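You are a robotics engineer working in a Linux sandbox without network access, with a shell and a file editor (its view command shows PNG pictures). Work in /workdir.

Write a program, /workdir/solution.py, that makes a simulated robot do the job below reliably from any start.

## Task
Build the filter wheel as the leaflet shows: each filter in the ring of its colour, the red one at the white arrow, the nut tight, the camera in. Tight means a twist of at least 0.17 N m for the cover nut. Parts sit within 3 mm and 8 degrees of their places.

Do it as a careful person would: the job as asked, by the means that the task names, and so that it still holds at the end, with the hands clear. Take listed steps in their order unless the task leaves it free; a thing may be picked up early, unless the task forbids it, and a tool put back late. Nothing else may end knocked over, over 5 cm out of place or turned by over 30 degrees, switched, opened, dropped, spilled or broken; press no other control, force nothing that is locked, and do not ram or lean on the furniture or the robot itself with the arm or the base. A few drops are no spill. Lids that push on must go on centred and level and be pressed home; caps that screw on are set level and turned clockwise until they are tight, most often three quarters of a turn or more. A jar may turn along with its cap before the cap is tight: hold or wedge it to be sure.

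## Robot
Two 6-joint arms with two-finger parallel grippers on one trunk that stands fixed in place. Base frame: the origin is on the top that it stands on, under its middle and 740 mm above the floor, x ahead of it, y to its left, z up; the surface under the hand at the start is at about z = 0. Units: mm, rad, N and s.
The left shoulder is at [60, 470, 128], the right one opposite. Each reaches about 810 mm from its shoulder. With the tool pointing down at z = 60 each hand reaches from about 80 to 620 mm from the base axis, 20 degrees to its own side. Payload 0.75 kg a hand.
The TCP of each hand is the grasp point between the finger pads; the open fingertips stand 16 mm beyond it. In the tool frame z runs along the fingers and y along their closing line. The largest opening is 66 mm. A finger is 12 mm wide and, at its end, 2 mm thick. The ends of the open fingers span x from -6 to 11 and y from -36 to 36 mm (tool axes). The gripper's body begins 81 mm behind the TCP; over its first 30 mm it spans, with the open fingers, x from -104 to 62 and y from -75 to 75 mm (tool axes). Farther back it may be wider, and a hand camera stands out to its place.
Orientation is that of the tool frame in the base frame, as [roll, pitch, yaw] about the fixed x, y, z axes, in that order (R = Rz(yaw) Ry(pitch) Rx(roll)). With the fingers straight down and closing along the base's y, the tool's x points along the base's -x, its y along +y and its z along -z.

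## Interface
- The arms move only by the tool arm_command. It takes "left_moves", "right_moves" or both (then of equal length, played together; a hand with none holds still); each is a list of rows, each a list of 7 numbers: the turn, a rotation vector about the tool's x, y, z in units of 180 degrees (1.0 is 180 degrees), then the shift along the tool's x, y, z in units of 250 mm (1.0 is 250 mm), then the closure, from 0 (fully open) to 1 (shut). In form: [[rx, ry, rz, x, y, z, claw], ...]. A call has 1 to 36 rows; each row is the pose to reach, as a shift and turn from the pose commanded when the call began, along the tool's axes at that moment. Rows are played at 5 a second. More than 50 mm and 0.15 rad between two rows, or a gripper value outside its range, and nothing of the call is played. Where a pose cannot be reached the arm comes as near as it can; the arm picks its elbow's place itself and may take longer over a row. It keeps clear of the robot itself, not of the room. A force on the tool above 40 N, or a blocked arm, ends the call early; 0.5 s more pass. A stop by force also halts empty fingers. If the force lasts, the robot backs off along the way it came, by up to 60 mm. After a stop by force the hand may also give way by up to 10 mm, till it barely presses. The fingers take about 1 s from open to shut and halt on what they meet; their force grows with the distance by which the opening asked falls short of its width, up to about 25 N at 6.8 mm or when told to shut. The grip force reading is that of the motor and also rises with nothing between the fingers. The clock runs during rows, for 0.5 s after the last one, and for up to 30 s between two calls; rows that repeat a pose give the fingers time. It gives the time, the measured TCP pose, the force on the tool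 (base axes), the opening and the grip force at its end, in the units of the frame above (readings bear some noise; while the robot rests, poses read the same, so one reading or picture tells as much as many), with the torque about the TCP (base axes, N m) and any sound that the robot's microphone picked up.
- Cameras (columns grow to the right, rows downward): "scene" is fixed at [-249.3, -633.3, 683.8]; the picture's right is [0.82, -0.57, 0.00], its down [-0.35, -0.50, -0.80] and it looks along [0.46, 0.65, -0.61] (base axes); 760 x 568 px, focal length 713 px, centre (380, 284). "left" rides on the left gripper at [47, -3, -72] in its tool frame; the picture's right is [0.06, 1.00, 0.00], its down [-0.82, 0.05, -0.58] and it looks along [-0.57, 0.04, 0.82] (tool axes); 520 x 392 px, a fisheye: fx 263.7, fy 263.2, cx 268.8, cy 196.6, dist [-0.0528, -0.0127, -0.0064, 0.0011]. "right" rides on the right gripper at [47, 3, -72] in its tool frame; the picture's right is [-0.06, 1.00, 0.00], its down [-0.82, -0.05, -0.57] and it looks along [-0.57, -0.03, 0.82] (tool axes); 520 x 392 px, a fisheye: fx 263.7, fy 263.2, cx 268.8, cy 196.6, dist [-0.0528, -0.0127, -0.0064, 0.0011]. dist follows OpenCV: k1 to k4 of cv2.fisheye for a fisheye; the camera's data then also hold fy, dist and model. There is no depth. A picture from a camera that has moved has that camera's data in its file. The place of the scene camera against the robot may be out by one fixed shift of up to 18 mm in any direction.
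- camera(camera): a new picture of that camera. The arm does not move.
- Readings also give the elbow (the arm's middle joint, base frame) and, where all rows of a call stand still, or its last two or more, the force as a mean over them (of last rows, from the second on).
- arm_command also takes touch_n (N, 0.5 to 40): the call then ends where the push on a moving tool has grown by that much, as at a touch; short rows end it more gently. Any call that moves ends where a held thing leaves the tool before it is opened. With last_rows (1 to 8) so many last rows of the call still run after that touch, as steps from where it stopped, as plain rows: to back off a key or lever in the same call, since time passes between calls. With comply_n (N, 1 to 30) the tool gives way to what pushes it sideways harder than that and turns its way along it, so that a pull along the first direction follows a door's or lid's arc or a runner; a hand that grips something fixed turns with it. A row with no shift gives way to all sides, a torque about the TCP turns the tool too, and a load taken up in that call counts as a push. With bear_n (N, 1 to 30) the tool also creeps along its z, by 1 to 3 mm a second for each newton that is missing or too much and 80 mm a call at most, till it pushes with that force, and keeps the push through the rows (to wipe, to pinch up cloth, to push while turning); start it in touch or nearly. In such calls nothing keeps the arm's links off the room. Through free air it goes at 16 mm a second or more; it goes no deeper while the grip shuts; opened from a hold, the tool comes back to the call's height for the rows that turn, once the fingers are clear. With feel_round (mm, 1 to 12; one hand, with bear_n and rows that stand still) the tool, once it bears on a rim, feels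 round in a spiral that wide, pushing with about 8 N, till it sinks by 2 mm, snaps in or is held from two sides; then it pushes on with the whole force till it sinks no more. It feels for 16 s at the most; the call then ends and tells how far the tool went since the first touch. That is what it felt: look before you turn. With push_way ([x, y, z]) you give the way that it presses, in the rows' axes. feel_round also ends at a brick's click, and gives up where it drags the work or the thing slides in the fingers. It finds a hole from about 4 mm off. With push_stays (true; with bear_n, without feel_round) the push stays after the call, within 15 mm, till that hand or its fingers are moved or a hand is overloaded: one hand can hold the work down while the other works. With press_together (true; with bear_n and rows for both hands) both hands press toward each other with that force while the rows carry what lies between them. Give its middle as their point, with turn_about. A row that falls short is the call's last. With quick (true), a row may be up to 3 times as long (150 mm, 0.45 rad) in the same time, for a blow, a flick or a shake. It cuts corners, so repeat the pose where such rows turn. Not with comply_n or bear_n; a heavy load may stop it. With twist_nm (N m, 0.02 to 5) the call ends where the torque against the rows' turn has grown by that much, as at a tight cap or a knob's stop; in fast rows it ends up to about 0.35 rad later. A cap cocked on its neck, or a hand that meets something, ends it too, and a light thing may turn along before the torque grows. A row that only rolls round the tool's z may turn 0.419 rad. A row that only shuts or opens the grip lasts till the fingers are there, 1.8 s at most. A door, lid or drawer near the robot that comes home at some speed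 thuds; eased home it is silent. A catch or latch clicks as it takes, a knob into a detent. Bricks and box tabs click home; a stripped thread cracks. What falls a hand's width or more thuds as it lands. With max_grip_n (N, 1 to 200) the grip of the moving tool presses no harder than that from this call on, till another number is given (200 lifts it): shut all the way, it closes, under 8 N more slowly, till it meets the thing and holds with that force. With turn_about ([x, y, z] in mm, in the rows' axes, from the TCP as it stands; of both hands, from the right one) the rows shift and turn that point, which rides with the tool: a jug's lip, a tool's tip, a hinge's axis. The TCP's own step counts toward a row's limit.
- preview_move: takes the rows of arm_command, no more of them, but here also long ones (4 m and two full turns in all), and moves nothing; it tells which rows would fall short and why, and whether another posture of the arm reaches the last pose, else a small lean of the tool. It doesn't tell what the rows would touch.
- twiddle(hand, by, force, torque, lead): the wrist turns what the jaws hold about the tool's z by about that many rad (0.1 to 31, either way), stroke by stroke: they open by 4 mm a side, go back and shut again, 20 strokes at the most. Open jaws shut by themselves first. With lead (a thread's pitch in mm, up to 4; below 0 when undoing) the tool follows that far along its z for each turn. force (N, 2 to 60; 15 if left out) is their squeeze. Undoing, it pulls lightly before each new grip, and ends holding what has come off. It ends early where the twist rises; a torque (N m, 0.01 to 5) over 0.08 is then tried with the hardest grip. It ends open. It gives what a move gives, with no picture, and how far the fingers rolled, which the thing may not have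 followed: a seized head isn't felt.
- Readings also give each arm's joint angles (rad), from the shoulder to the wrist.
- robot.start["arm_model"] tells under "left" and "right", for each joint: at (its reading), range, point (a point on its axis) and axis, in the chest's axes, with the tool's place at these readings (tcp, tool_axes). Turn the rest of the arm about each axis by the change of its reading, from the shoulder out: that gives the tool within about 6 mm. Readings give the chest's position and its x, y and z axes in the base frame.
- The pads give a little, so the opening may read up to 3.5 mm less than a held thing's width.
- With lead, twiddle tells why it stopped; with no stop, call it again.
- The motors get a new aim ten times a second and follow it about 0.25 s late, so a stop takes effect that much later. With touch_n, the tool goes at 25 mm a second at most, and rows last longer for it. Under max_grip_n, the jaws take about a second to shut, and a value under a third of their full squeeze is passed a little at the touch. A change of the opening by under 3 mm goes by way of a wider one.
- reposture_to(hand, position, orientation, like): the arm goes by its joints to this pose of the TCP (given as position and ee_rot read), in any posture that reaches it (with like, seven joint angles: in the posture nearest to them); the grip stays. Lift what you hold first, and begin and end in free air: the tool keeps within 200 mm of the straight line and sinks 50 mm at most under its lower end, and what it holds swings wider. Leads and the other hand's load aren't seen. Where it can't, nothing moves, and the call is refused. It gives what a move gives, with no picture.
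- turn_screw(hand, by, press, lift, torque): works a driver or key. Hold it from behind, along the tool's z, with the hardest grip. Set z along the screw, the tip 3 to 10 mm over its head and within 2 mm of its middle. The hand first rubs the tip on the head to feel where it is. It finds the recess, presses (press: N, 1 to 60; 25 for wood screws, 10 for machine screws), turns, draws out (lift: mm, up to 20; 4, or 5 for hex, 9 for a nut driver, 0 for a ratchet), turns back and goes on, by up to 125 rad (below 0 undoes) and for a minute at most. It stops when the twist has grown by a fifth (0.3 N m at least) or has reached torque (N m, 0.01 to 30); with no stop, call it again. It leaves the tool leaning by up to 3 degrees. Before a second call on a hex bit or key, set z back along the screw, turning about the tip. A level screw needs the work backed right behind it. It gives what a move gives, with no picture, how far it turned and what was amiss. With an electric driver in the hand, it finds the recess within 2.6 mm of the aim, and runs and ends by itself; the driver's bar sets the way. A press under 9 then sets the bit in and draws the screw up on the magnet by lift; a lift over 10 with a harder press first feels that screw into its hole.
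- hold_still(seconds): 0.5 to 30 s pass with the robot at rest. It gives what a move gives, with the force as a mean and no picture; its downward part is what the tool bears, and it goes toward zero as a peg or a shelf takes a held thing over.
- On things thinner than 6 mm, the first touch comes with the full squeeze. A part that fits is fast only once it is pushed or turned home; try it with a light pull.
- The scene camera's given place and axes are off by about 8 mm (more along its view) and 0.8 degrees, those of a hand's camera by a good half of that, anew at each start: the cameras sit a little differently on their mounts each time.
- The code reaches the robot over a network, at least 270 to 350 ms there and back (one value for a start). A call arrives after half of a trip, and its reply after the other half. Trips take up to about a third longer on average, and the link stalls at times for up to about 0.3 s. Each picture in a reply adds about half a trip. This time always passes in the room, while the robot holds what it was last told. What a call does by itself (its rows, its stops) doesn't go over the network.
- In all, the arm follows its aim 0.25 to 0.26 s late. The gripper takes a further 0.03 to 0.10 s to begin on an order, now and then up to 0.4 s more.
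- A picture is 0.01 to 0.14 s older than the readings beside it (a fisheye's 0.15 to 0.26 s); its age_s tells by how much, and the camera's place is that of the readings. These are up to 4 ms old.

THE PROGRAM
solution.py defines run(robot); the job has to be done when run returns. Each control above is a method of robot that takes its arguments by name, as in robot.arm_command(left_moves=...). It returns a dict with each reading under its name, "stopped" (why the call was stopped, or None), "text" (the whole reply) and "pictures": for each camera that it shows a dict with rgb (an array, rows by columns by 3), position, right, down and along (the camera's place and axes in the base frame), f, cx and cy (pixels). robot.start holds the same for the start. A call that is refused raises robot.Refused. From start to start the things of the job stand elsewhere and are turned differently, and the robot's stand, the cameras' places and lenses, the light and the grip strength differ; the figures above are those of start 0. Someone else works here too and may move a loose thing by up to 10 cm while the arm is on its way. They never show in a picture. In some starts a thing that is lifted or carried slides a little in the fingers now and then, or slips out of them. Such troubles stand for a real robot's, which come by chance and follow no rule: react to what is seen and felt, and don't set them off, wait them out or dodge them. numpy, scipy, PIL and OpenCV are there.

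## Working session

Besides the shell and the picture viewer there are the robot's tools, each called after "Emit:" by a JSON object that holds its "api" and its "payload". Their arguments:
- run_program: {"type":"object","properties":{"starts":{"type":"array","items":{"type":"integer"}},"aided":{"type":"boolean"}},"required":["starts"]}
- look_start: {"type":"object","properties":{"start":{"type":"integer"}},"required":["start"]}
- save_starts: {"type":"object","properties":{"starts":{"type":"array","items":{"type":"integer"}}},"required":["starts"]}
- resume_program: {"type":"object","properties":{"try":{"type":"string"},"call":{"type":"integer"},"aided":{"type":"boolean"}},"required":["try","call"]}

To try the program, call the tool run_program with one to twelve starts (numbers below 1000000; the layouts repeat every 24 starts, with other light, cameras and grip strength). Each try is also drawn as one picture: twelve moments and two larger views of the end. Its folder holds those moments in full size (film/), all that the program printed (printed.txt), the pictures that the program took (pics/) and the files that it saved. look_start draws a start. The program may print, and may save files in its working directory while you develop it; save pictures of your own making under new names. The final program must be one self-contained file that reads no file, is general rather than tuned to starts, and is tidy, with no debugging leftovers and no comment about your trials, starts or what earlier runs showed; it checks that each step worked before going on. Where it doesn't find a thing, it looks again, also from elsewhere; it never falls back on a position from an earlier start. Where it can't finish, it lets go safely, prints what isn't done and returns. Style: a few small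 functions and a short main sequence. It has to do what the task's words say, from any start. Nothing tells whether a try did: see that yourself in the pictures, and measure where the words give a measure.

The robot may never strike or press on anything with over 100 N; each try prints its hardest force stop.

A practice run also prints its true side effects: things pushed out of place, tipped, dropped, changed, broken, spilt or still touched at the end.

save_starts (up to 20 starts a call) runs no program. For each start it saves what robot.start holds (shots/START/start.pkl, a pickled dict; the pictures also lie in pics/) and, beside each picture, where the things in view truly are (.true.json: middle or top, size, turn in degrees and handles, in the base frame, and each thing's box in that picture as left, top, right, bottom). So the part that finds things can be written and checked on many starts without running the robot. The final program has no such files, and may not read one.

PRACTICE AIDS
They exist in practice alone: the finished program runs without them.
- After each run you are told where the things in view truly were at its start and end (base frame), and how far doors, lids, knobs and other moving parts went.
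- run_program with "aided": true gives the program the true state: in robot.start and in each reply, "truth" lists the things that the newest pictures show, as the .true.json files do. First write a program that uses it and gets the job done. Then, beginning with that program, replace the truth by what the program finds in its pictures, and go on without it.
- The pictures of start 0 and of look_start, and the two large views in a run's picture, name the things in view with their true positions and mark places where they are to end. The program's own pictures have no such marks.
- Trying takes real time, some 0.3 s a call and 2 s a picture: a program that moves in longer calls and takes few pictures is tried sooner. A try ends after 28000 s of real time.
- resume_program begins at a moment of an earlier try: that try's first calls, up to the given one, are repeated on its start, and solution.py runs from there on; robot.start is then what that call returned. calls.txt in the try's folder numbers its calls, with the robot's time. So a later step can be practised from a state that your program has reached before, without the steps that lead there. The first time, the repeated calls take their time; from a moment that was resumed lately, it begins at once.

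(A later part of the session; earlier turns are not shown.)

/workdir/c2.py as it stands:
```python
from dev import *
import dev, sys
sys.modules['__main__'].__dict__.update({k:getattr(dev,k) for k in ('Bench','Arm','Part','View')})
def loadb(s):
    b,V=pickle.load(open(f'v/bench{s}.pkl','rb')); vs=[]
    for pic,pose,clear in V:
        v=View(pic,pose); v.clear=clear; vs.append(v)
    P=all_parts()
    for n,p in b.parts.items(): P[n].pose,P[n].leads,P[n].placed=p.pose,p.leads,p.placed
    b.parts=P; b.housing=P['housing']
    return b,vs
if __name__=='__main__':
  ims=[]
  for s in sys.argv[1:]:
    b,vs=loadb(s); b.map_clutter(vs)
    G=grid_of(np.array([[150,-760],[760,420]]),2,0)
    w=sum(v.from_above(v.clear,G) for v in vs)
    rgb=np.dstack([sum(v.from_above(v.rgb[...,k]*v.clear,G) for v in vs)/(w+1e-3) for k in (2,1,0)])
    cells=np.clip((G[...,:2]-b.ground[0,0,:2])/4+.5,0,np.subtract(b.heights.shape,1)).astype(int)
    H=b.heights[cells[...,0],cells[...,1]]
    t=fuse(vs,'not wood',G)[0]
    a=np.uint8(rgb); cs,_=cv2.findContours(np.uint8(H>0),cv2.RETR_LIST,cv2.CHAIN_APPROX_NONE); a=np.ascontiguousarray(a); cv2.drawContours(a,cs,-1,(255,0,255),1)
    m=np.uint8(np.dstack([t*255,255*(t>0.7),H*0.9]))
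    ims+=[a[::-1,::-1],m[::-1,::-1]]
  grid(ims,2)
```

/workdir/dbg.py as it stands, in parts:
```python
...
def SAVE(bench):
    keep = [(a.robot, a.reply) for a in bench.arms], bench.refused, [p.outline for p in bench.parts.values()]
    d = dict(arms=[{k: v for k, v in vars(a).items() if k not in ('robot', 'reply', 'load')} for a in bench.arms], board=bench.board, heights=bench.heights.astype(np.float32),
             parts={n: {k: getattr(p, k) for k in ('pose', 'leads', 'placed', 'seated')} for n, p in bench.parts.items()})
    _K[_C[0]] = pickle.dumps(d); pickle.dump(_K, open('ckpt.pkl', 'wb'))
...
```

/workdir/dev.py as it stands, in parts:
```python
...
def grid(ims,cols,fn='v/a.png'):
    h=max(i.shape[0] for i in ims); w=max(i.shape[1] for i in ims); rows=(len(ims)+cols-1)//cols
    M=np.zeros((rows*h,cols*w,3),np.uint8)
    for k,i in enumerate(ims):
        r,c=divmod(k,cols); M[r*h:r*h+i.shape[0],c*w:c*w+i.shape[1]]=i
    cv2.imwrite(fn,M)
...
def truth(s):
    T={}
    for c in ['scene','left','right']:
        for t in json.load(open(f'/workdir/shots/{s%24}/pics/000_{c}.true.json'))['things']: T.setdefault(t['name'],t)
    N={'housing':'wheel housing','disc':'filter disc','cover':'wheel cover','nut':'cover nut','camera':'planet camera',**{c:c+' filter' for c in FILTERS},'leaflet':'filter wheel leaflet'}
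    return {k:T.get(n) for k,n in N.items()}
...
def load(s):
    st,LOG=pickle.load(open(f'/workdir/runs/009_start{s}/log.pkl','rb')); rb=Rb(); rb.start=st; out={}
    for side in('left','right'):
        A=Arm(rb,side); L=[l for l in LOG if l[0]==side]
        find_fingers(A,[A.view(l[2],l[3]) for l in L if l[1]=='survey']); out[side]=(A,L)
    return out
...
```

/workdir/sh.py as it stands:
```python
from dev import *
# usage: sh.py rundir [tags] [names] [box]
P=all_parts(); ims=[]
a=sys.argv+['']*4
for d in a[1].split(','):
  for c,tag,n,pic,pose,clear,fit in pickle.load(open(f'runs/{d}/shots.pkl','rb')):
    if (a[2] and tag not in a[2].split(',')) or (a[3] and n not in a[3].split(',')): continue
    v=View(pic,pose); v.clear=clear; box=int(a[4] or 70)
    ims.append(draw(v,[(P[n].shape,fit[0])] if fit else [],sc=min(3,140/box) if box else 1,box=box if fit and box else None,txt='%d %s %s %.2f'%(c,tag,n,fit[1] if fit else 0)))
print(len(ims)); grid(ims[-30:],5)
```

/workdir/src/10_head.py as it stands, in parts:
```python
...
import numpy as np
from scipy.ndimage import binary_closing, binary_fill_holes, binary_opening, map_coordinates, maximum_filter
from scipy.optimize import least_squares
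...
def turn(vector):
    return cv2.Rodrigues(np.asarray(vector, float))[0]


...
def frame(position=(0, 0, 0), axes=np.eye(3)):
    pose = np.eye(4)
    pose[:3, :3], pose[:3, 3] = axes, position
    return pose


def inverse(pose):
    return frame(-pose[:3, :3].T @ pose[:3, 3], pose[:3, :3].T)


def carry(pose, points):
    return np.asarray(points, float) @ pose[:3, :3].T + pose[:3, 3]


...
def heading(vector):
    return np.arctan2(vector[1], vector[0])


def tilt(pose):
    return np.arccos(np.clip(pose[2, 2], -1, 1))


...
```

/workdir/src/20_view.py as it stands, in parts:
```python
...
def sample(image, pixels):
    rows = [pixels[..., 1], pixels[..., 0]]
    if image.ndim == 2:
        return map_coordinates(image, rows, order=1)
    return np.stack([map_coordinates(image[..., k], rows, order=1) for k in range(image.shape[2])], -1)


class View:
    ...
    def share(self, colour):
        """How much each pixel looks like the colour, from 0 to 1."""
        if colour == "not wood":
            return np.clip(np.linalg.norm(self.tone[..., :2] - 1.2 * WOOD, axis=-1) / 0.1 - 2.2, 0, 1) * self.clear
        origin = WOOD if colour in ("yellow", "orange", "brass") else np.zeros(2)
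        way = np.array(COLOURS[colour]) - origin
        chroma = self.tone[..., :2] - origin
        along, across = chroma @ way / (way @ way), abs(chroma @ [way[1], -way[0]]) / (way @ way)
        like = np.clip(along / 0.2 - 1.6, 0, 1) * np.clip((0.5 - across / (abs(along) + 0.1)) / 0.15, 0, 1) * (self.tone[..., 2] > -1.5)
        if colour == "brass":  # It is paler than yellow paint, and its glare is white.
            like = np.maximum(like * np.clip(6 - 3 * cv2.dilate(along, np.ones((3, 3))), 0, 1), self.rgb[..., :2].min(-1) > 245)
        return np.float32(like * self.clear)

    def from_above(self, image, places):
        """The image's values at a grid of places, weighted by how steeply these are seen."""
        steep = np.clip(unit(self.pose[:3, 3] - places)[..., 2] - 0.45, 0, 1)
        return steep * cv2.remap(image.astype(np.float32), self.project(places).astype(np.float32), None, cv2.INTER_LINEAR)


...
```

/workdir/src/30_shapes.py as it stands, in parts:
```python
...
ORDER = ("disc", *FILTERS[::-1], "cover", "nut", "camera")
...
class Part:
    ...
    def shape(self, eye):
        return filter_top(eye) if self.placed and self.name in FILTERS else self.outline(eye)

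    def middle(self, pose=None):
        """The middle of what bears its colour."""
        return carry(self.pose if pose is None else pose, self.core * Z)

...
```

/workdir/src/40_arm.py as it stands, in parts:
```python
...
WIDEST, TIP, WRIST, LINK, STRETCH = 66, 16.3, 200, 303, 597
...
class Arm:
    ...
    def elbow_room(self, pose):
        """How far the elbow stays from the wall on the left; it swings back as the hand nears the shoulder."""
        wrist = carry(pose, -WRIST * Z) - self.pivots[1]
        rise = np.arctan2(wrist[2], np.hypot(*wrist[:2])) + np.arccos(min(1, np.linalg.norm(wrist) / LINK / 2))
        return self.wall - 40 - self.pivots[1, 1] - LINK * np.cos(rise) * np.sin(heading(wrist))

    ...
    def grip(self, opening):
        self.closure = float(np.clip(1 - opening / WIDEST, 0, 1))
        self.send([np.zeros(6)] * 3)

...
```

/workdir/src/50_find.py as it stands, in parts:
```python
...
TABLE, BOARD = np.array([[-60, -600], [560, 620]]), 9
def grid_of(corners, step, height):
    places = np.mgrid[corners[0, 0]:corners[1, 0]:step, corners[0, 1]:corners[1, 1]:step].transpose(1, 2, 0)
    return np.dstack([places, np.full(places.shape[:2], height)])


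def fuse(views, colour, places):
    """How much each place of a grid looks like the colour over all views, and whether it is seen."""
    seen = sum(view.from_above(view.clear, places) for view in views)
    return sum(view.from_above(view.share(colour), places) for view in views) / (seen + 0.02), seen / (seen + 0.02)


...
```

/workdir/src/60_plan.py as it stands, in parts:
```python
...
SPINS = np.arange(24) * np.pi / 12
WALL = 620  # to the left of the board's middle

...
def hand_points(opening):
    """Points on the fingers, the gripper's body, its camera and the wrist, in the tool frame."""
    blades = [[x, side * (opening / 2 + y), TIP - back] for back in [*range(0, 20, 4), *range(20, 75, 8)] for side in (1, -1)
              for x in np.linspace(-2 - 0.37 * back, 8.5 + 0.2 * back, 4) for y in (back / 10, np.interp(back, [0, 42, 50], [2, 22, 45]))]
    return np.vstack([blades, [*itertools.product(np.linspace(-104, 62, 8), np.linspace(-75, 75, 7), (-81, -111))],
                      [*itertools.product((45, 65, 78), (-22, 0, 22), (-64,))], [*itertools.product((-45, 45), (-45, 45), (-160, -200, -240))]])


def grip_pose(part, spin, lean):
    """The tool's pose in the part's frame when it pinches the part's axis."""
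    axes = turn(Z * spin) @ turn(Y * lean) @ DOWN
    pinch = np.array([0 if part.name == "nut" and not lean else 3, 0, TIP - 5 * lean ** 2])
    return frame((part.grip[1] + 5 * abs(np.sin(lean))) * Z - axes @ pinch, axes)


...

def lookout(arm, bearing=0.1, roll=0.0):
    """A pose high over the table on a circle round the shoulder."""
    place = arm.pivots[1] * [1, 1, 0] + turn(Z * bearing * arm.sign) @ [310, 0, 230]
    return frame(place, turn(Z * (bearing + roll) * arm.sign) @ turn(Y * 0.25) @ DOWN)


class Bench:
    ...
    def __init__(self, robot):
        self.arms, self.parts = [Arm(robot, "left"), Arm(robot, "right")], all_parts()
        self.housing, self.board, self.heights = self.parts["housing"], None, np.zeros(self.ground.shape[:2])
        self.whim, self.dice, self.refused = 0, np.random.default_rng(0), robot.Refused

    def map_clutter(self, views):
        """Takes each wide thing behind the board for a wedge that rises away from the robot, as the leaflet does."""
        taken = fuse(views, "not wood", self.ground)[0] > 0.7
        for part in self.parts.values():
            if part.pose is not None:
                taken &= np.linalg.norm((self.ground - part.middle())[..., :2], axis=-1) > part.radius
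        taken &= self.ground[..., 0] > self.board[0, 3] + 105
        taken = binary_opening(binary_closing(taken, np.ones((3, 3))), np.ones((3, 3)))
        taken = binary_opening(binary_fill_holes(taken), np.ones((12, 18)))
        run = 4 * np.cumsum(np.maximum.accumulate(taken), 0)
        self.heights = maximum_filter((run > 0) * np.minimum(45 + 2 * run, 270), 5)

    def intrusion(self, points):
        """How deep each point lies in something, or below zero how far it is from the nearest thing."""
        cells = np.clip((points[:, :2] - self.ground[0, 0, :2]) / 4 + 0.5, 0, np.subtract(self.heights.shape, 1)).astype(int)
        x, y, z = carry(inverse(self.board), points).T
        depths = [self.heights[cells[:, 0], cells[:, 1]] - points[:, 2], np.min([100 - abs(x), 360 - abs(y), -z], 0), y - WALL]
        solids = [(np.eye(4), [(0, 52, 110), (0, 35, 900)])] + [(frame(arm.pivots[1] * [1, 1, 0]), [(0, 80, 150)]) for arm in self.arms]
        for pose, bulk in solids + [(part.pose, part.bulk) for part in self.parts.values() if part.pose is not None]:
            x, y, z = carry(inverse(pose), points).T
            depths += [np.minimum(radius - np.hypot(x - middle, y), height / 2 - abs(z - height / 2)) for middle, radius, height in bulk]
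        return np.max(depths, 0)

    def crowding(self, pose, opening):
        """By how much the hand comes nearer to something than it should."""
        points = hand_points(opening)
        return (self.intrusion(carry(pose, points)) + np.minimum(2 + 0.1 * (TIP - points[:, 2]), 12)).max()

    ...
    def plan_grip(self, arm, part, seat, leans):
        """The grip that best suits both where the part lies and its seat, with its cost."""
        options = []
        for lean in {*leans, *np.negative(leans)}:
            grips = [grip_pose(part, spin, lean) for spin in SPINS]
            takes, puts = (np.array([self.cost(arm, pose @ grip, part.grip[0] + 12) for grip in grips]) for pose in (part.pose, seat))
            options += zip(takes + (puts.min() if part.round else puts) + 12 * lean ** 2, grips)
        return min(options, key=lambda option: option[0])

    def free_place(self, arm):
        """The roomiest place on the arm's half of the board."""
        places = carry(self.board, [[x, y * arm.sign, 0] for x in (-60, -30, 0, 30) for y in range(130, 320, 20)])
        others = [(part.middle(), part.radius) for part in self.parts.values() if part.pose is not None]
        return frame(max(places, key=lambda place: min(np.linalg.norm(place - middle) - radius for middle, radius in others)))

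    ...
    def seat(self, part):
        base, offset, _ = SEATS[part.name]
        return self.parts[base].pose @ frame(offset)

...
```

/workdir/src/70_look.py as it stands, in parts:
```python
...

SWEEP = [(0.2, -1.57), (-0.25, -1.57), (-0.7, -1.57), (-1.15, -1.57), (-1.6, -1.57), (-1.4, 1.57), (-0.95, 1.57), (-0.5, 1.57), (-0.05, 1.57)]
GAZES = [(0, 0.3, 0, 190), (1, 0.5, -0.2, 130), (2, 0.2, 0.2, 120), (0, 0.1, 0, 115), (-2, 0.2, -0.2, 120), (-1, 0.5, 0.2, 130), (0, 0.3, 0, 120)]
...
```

View /workdir/v/a.png

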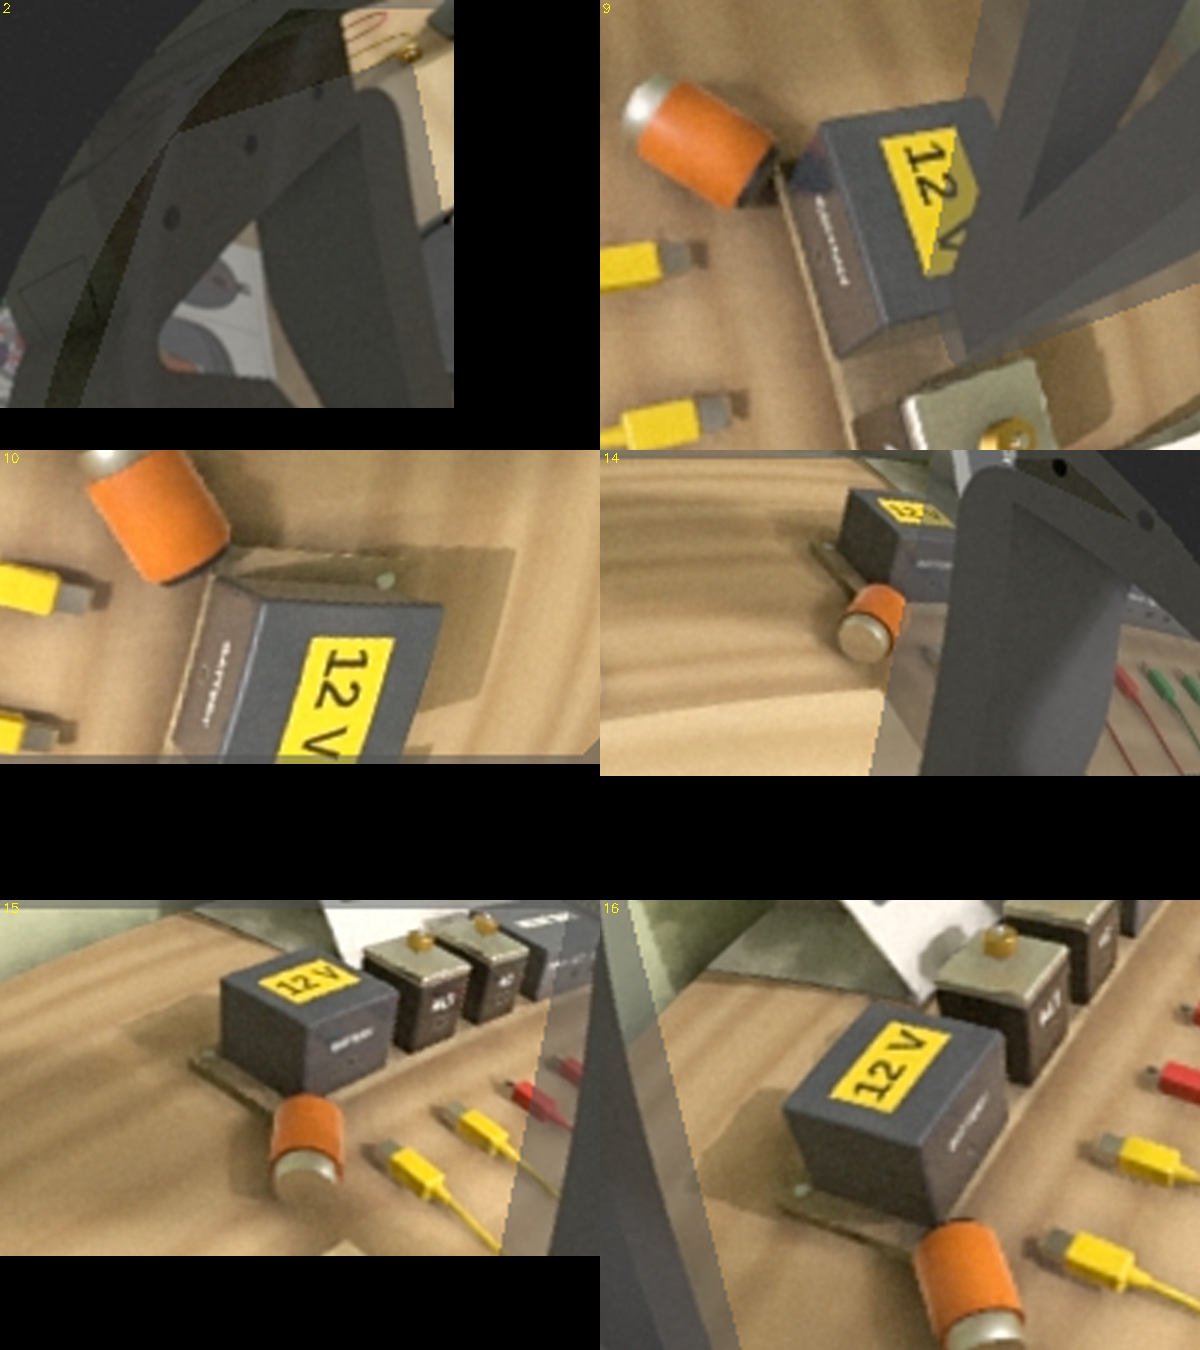

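View /workdir/runs/023_start15/pics/000_scene.png

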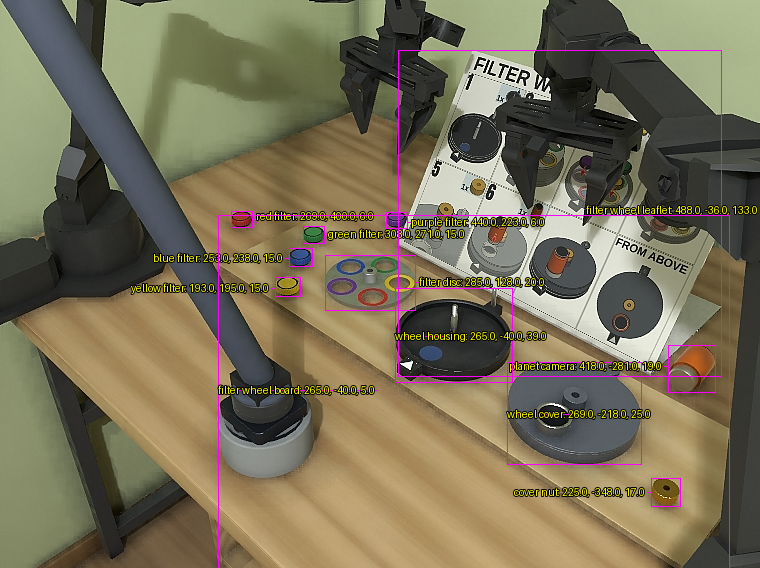

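```bash
cd /workdir && cat > c4.py <<'E'
from c2 import *
ims=[]
for s in sys.argv[1:]:
    b,vs=loadb(s)
    G=grid_of(np.array([[300,-760],[640,420]]),2,0)
    w=sum(v.from_above(v.clear,G) for v in vs)+0.02
    row=[]
    for th in (-0.75,-1.0):
        d=sum(v.from_above((v.tone[...,2]<th)*v.clear,G) for v in vs)/w
        t=sum(v.from_above(np.maximum(v.share('not wood'),(v.tone[...,2]<th)*v.clear),G) for v in vs)/w
        m=np.uint8(np.dstack([d*255,255*(d>0.5),200*(t>0.7)])); ims.append(m[::-1,::-1])
grid(ims,2)
E
export OMP_NUM_THREADS=1; python3 c4.py 7 15 16 1 2 3
```

```text
(no output)
```

View /workdir/v/a.png

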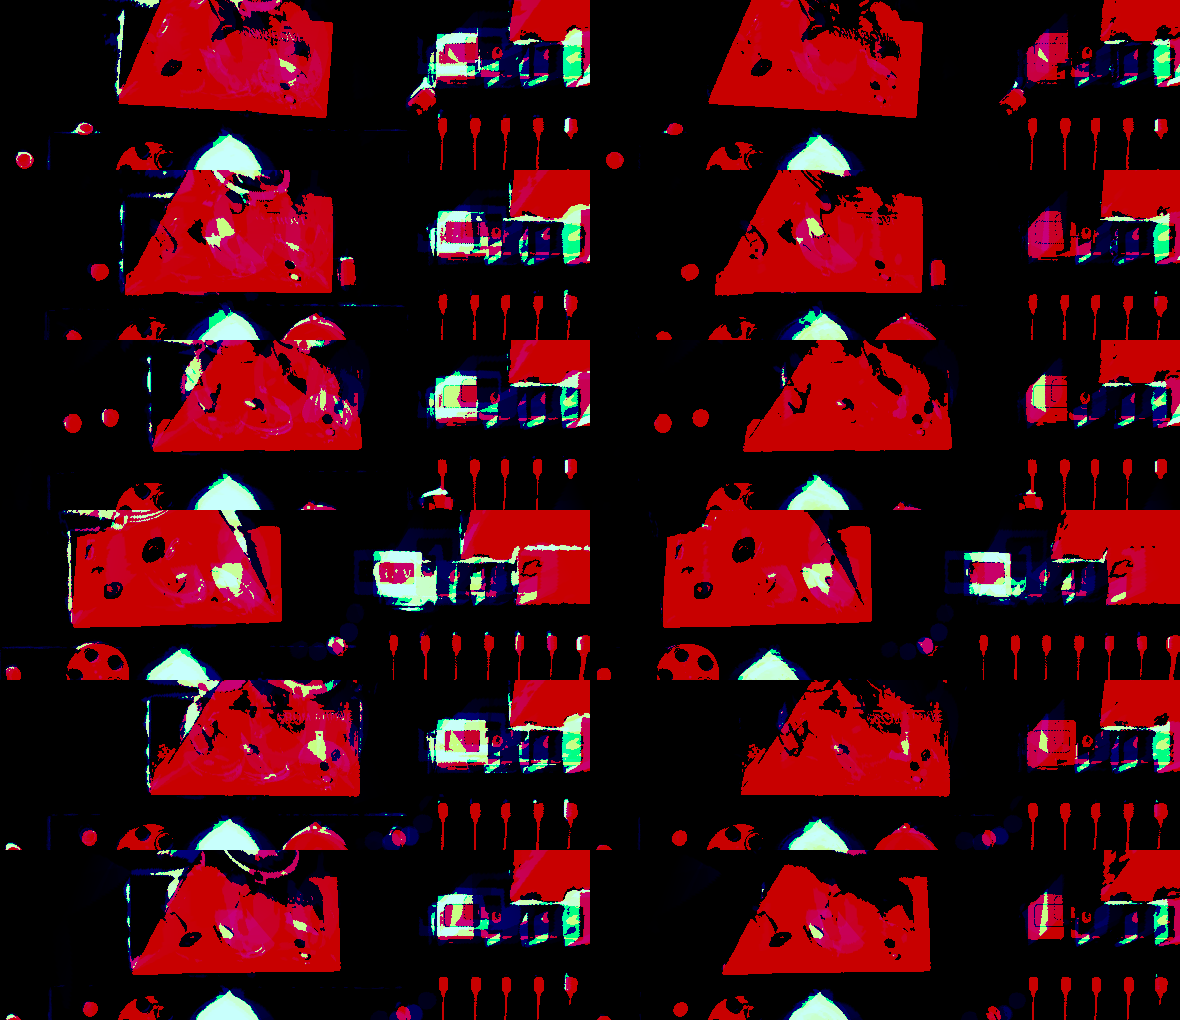

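```bash
cd /workdir && cat > c5.py <<'E'
from c2 import *
ims=[]
for s in sys.argv[1:]:
    b,vs=loadb(s)
    G=grid_of(np.array([[-100,300],[700,800]]),2,0)
    w=sum(v.from_above(v.clear,G) for v in vs)
    rgb=np.dstack([sum(v.from_above(v.rgb[...,k]*v.clear,G) for v in vs)/(w+1e-3) for k in (2,1,0)])
    a=np.ascontiguousarray(np.uint8(rgb)); y=int((b.board[1,3]+620-300)/2); a[::4,y]=(255,0,255)
    ims.append(cv2.resize(a[::-1,::-1],None,fx=1.5,fy=1.5))
    A=b.arms[0]
    print(s,b.board[:3,3],[round(carry(lookout(A,*st),hand_points(66))[:,1].max()) for st in SWEEP+[(0.1,0),(0,0)]], [round(A.elbow_room(lookout(A,*st))) for st in SWEEP])
grid(ims,3)
E
export OMP_NUM_THREADS=1; python3 c5.py 7 15 1
```

```text
7 [273.28 -39.89   6.99] [595, 457, 349, 272, 239, 260, 353, 470, 586, 588, 548] [70, 74, 78, 81, 81, 81, 78, 74, 69]
15 [262.47 -39.94   9.77] [595, 457, 349, 272, 239, 260, 353, 470, 586, 588, 548] [70, 74, 78, 81, 81, 81, 78, 74, 69]
1 [261.75  58.08   7.84] [595, 457, 349, 272, 239, 260, 354, 470, 587, 589, 548] [167, 172, 176, 179, 179, 178, 176, 172, 167]
```

View /workdir/v/a.png

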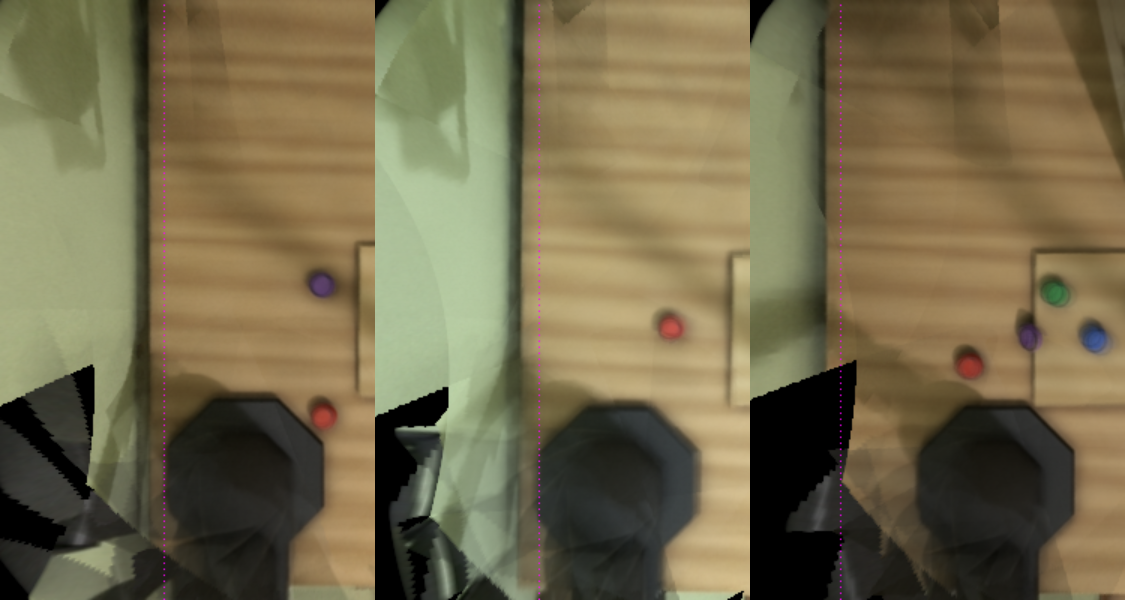

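```bash
cd /workdir && cp -r src src_022 && python3 - <<'E'
import re
def sub(f,a,b,n=1):
    s=open(f).read(); assert s.count(a)>=1,(f,a); open(f,'w').write(s.replace(a,b) if n==0 else s.replace(a,b,n))
sub('src/10_head.py',"from scipy.ndimage import binary_closing, binary_fill_holes, binary_opening, map_coordinates, maximum_filter","from scipy import ndimage")
sub('src/20_view.py',"map_coordinates(","ndimage.map_coordinates(",0)
sub('src/20_view.py','''        if colour == "not wood":
''','''        if colour == "clutter":
            return np.maximum(self.share("not wood"), (self.tone[..., 2] < -0.9) * self.clear)
        if colour == "not wood":
''')
sub('src/40_arm.py',"self.wall - 40 -","self.wall - 60 -")
sub('src/60_plan.py',"WALL = 620 ","WALL = 640 ")
sub('src/60_plan.py',"def lookout(arm, bearing=0.1, roll=0.0)","def lookout(arm, bearing=0.0, roll=0.0)")
sub('src/70_look.py',"SWEEP = [(0.2, -1.57)","SWEEP = [(0.15, -1.57)")
sub('src/70_look.py',"(-0.05, 1.57)]","(-0.08, 1.57)]")
s=open('src/60_plan.py').read()
a=s.index("    def map_clutter"); b=s.index("    def crowding")
s=s[:a]+'''    def map_clutter(self, views):
        """Notes what stands behind the board: a wide thing rises away from the robot, as the leaflet does; any other is a box."""
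        taken = (fuse(views, "clutter", self.ground)[0] > 0.7) & (self.ground[..., 0] > self.board[0, 3] + 105)
        for part in self.parts.values():
            if part.pose is not None:
                taken &= np.linalg.norm((self.ground - part.middle())[..., :2], axis=-1) > max(part.radius, part.height / 2)
        taken = ndimage.binary_fill_holes(ndimage.binary_closing(ndimage.binary_opening(taken, np.ones((2, 2))), np.ones((2, 2))))
        boxes = ndimage.binary_opening(taken, np.ones((12, 12)))
        sheets = ndimage.binary_dilation(ndimage.binary_opening(boxes, np.ones((5, 40))), iterations=12, mask=taken)
        run = 4 * np.cumsum(np.maximum.accumulate(sheets), 0)
        heights = np.where(run > 0, np.minimum(2 * run, 270), 70 * boxes)
        outside, nearest = ndimage.distance_transform_edt(heights == 0, 4, return_indices=True)
        self.clutter = np.float32([heights[tuple(nearest)], np.maximum(ndimage.distance_transform_edt(heights, 4) - 4, 0) - outside + 2])

    def intrusion(self, points):
        """How deep each point lies in something, or below zero how far it is from the nearest thing."""
        cells = (points[:, :2] - self.ground[0, 0, :2]).T / 4
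        height, inset = (ndimage.map_coordinates(layer, cells, order=1, mode="nearest") for layer in self.clutter)
        x, y, z = carry(inverse(self.board), points).T
        depths = [np.minimum(0.45 * (height - points[:, 2]), inset + 0.05 * z), np.min([100 - abs(x), 360 - abs(y), -z], 0), -BOARD - z, y - WALL]
        solids = [(np.eye(4), [(0, 52, 110), (0, 35, 900)])] + [(frame(arm.pivots[1] * [1, 1, 0]), [(0, 80, 150)]) for arm in self.arms]
        for pose, bulk in solids + [(part.pose, part.bulk) for part in self.parts.values() if part.pose is not None]:
            x, y, z = carry(inverse(pose), points).T
            depths += [np.minimum(radius - np.hypot(x - middle, y), height / 2 - abs(z - height / 2)) for middle, radius, height in bulk]
        return np.max(depths, 0)

'''+s[b:]
s=s.replace('''self.housing, self.board, self.heights = self.parts["housing"], None, np.zeros(self.ground.shape[:2])''','''self.housing, self.board, self.clutter = self.parts["housing"], None, None''')
s=s.replace('''    pinch = np.array([0 if part.name == "nut" and not lean else 3, 0, TIP - 5 * lean ** 2])
    return frame((part.grip[1] + 5 * abs(np.sin(lean))) * Z - axes @ pinch, axes)''','''    pinch = np.array([0 if part.name == "nut" and not lean else 3, 0, TIP - 7 * np.sin(lean) ** 2])
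    height = part.grip[1] + 5 * abs(np.sin(lean)) if abs(lean) < 1.2 else part.core + 0.3 * part.height * np.cos(lean)
    return frame(height * Z - axes @ pinch, axes)''')
s=s.replace("+ 12 * lean ** 2, grips)","+ 12 * min(lean ** 2, 0.25), grips)")
open('src/60_plan.py','w').write(s)
sub('dbg.py',"heights=bench.heights.astype(np.float32)","clutter=bench.clutter")
E
cat > c6.py <<'E'
from c2 import *
def T(s): return truth(int(s))
for s in sys.argv[1:]:
    b,vs=loadb(s); b.whim=0; b.arms[0].wall=b.board[1,3]+WALL; b.map_clutter(vs)
    for n in ORDER:
        p=b.parts[n]
        if n in ('nut','camera'):
            arm=b.arms[1]; place=b.free_place(arm); t0=time.time()
            c,g=b.plan_grip(arm,p,b.seat(p),[0] if n=='nut' else [0,.15,.3,.45]); print(s,n,p.middle(),np.degrees(tilt(p.pose)),'seat',round(c,1),time.time()-t0)
            if tilt(p.pose)>1:
                for lean in (0.48,.64,.8,.96,1.12):
                    c,g=b.plan_grip(arm,p,place,[lean]); print('   stand',lean,round(c,1),b.crowding(p.pose@g,p.grip[0]+12))
                br=heading(place[:3,3]-arm.pivots[1]); keep=p.pose
                for lean in (1.25,1.57,1.9,2.2,2.4):
                    lay=frame(place[:3,3]+p.radius*Z,turn(Z*(br+np.pi/2))@turn(Y*np.pi/2))@frame(-p.core*Z)
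                    c,g=b.plan_grip(arm,p,lay,[lean]); print('   lay',lean,round(c,1),b.crowding(p.pose@g,p.grip[0]+12), (p.pose@g)[:3,2])
                o=[]
                for h in np.arange(8)*np.pi/4:
                    p.pose=frame(place[:3,3]+p.radius*Z,turn(Z*(br+h))@turn(Y*np.pi/2))@frame(-p.core*Z)
                    o.append(round(b.plan_grip(arm,p,place,[.64,.8,.96])[0],1))
                print('   headings',place[:3,3],o)
        p.pose=b.seat(p)
E
export OMP_NUM_THREADS=1; python3 c6.py 7 15 16 2 3
```

```text
7 nut [ 218.09 -415.32   14.75] 91.00389852384838 seat 450.3 0.07681775093078613
   stand 0.48 207.3 25.27657587126459
   stand 0.64 123.7 9.083444337203755
   stand 0.8 28.5 -1.7605914924108692
   stand 0.96 134.4 2.9799008272958964
   stand 1.12 204.3 -2.311895444027016
   lay 1.25 5.4 -2.042944212754909 [-0.24  0.33 -0.91]
   lay 1.57 4.9 -2.5552071634983635 [-0.26  0.02 -0.97]
   lay 1.9 5.5 -0.23658421587031864 [-0.25 -0.3  -0.92]
   lay 2.2 5.5 -3.1953216643080085 [-0.01 -0.57 -0.82]
   lay 2.4 32.1 3.5835535082268386 [-0.01 -0.73 -0.69]
   headings [ 303.81 -269.82    7.01] [np.float64(47.1), np.float64(27.6), np.float64(27.7), np.float64(28.7), np.float64(37.7), np.float64(28.7), np.float64(27.7), np.float64(128.4)]
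7 camera [ 429.65 -425.6    16.83] 90.06496177419943 seat 263.3 0.6419432163238525
   stand 0.48 258.4 35.22382331920848
   stand 0.64 249.5 33.46737950098903
   stand 0.8 209.7 25.77100179845585
   stand 0.96 182.3 20.210205461440246
   stand 1.12 161.4 16.043255539363617
   lay 1.25 115.9 7.838272295356156 [ 0.26  0.66 -0.71]
   lay 1.57 3.9 -4.019505738662866 [ 0.15  0.13 -0.98]
   lay 1.9 4.5 -4.000242310882848 [ 0.17 -0.28 -0.94]
   lay 2.2 5.5 -4.00388873755612 [ 0.36 -0.47 -0.81]
   lay 2.4 33.2 4.62871178408399 [ 0.46 -0.58 -0.68]
   headings [ 213.94 -330.02    7.  ] [np.float64(8.1), np.float64(5.8), np.float64(6.1), np.float64(7.6), np.float64(146.3), np.float64(7.7), np.float64(6.1), np.float64(5.8)]
15 nut [ 219.68 -348.72   12.82] 12.571623647771716 seat 6.5 0.11650419235229492
15 camera [ 426.29 -281.02    9.34] 86.18430047996173 seat 346.1 0.5137684345245361
   stand 0.48 338.5 50.38235337628271
   stand 0.64 273.3 38.00667878321369
   stand 0.8 211.2 26.066408351727386
   stand 0.96 180.7 19.962205556104454
   stand 1.12 175.2 18.71141663876232
   lay 1.25 153.0 14.865919799032625 [-0.28  0.65 -0.7 ]
   lay 1.57 131.1 10.824035841518572 [ 0.05  0.48 -0.87]
   lay 1.9 112.7 7.285647513263662 [ 0.38  0.23 -0.9 ]
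   lay 2.2 105.1 5.529460665433119 [ 0.64  0.2  -0.74]
   lay 2.4 186.7 21.082504822402832 [ 0.78  0.   -0.62]
   headings [ 199.93 -349.44    8.8 ] [np.float64(8.7), np.float64(5.8), np.float64(6.1), np.float64(23.3), np.float64(247.3), np.float64(22.2), np.float64(6.1), np.float64(5.8)]
16 nut [ 237.92 -368.91   16.99] 14.577527256364881 seat 0.5 0.15496397018432617
16 camera [ 312.09 -458.     23.11] 88.36161238117448 seat 163.4 0.5573666095733643
   stand 0.48 147.6 13.911909383651505
   stand 0.64 6.3 -2.542504631424082
   stand 0.8 5.6 -4.005264839642527
   stand 0.96 6.3 -4.006278136966336
   stand 1.12 7.0 -4.007606436812631
   lay 1.25 4.2 -4.0008026554197205 [-0.1   0.29 -0.95]
   lay 1.57 4.1 -4.019532624530954 [-0.1  -0.03 -0.99]
   lay 1.9 4.2 -4.000242310882781 [-0.08 -0.35 -0.93]
   lay 2.2 6.5 -4.011689096732756 [-0.27 -0.62 -0.74]
   lay 2.4 23.5 2.8852633597964488 [-0.04 -0.76 -0.65]
   headings [ 212.76 -289.95    7.29] [np.float64(6.9), np.float64(5.8), np.float64(6.1), np.float64(6.4), np.float64(44.5), np.float64(6.4), np.float64(6.1), np.float64(5.8)]
2 nut [ 184.85 -368.84   14.88] 3.789429919753622 seat 7.7 0.09363770484924316
2 camera [ 323.62 -376.92   39.73] 0.7857620673523116 seat 0.4 0.8274917602539062
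3 nut [ 182.81 -390.17   12.63] 2.892827297177192 seat 181.9 0.09038877487182617
3 camera [ 310.6  -385.95   34.93] 0.399987902979347 seat 0.4 0.9749276638031006
```

```bash
cd /workdir && grep "find\|cost" runs/021_start15/log.txt | cut -c1-250; cat > c7.py <<'E'
from c2 import *
b,vs=loadb(15); b.whim=0; b.map_clutter(vs)
for n in ORDER[:-1]: b.parts[n].pose=b.seat(b.parts[n])
p=b.parts['camera']; arm=b.arms[1]; place=b.free_place(arm)
S=[x for x in pickle.load(open('runs/021_start15/shots.pkl','rb')) if x[2]=='camera']
p.pose=S[0][6][0]; print(p.middle(),p.pose[:3,2],b.board[:3,3])
br=heading(place[:3,3]-arm.pivots[1])
for lean in (1.57,1.75,1.9,2.05,2.2,2.3,2.4):
    lay=frame(place[:3,3]+p.radius*Z,turn(Z*(br+np.pi/2))@turn(Y*np.pi/2))@frame(-p.core*Z)
    c,g=b.plan_grip(arm,p,lay,[lean]); H=hand_points(49); q=carry(p.pose@g,H); pp=p.pose; p.pose=None; d=b.intrusion(q); p.pose=pp; k=(d+np.minimum(2+.1*(TIP-H[:,2]),12)).argmax()
    print('   lay',lean,round(c,1),b.crowding(p.pose@g,p.grip[0]+12), (p.pose@g)[:3,2],H[k],q[k],d[k])
i=int((-246+800)/4); j=int((392+260)/4)
print(b.ground[j,i]); print(b.clutter[0,j-4:j+8,i-4:i+5]); print(b.clutter[1,j-4:j+8,i-4:i+5])
E
export OMP_NUM_THREADS=1; python3 c7.py; python3 sh.py 021_start15 find camera 60
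```

```text
  77  190 find nut [ 219.7 -348.7   12.8] 0.86 err [ 4.4 -0.9 -0.5] tilt 1.7/0 2 | err [ 4.1 -0.9  0.2] tilt 1.7/0 | err [ -32.  -133.5    1.1] tilt 85.3/0 | err [ 5.  -0.6 -1.9] tilt 0.3/0 | err [ 112.4 -111.4   -0.4] tilt 107.4/0
  82  203 find camera [ 426.3 -281.     9.3] 0.42 err [ 3.5  3.7 -0.2] tilt 89.4/90 2 | err [ 3.6  4.2 -0.9] tilt 90.0/90 | err [ 4.2  2.5 -0.5] tilt 94.8/90
  82  203 cost 1519.1 staging cost 277.3 lean 55.0 [ 289.9 -350.2    8.4]
  89  222 find camera [ 421.4 -278.5   18. ] 0.40 err [ 2.7  2.9 -0.1] tilt 95.3/90 2 | err [ 4.3  3.8 -2.8] tilt 92.7/90 | err [ 3.9  2.3 -1.1] tilt 92.7/90
  89  222 cost 1604.7 staging cost 347.3 lean 55.0 [ 289.9 -350.2    8.4]
  96  241 find camera [ 420.7 -279.    17.6] 0.40 err [2.  2.2 2.6] tilt 92.8/90 2 | err [2.9 2.6 0.3] tilt 93.4/90 | err [3.9 3.7 0.3] tilt 93.1/90
  96  241 cost 1532.1 staging cost 222.8 lean 55.0 [ 289.9 -350.2    8.4]
[ 421.44 -278.45   17.96] [1.   0.04 0.01] [262.47 -39.94   9.77]
   lay 1.57 111.0 6.946482179509583 [-0.01  0.5  -0.86] [ 62. -75. -81.] [ 478.64 -257.1   134.29] -4.783517820490418
   lay 1.75 22.1 3.11233468826423 [ 0.17  0.5  -0.85] [  8.5 -26.5  16.3] [ 414.91 -297.73   -2.08] 1.1123346882642302
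   lay 1.9 23.3 3.1873130237315586 [ 0.31  0.49 -0.81] [  8.5 -26.5  16.3] [ 413.33 -297.76   -2.14] 1.1873130237315586
   lay 2.05 46.3 2.9658257054132804 [ 0.45  0.46 -0.76] [  8.5 -26.5  16.3] [ 411.69 -297.96   -1.92] 0.9658257054132804
   lay 2.2 33.3 5.049551261526606 [ 0.6   0.03 -0.8 ] [ 11.7  -34.12   0.3 ] [ 409.8  -244.8    32.37] 1.4495512615266055
   lay 2.3 28.3 3.612260311231481 [ 0.67  0.03 -0.74] [-6.44 32.21  4.3 ] [ 409.81 -246.69   30.34] 0.4122603112314809
   lay 2.4 37.6 5.112638390457986 [ 0.74  0.03 -0.67] [ 78. -22. -64.] [ 301.55 -304.75   13.44] -4.917361609542013
[ 392 -248    0]
[[ 8.  8.  8.  8.  8.  8.  8.  8.  8.]
 [ 8.  8.  8.  8.  8.  8.  8.  8.  8.]
 [ 8.  8.  8.  8.  8.  8.  8.  8.  8.]
 [ 8.  8.  8.  8.  8.  8.  8.  8.  8.]
 [ 8.  8.  8.  8.  8.  8.  8.  8.  8.]
 [ 8.  8.  8.  8.  8.  8.  8.  8.  8.]
 [16. 16. 16. 16. 16. 16. 16. 16. 16.]
 [24. 24. 24. 24. 24. 24. 24. 24. 24.]
 [32. 32. 32. 32. 32. 32. 32. 32. 32.]
 [40. 40. 40. 40. 40. 40. 40. 40. 40.]
 [48. 48. 48. 48. 48. 48. 48. 48. 48.]
 [56. 56. 56. 56. 56. 56. 56. 56. 56.]]
[[-26.28 -23.61 -21.32 -19.54 -18.4  -18.   -18.   -18.   -18.  ]
 [-23.61 -20.63 -18.   -15.89 -14.49 -14.   -14.   -14.   -14.  ]
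 [-21.32 -18.   -14.97 -12.42 -10.65 -10.   -10.   -10.   -10.  ]
 [-19.54 -15.89 -12.42  -9.31  -6.94  -6.    -6.    -6.    -6.  ]
 [-18.4  -14.49 -10.65  -6.94  -3.66  -2.    -2.    -2.    -2.  ]
 [-18.   -14.   -10.    -6.    -2.     2.     2.     2.     2.  ]
 [-18.   -14.   -10.    -6.    -2.     2.     6.     6.     6.  ]
 [-18.   -14.   -10.    -6.    -2.     2.     6.    10.    10.  ]
 [-18.   -14.   -10.    -6.    -2.     2.     6.    10.    14.  ]
 [-18.   -14.   -10.    -6.    -2.     2.     6.    10.    14.  ]
 [-18.   -14.   -10.    -6.    -2.     2.     6.    10.    14.  ]
 [-18.   -14.   -10.    -6.    -2.     2.     6.    10.    14.  ]]
6
```

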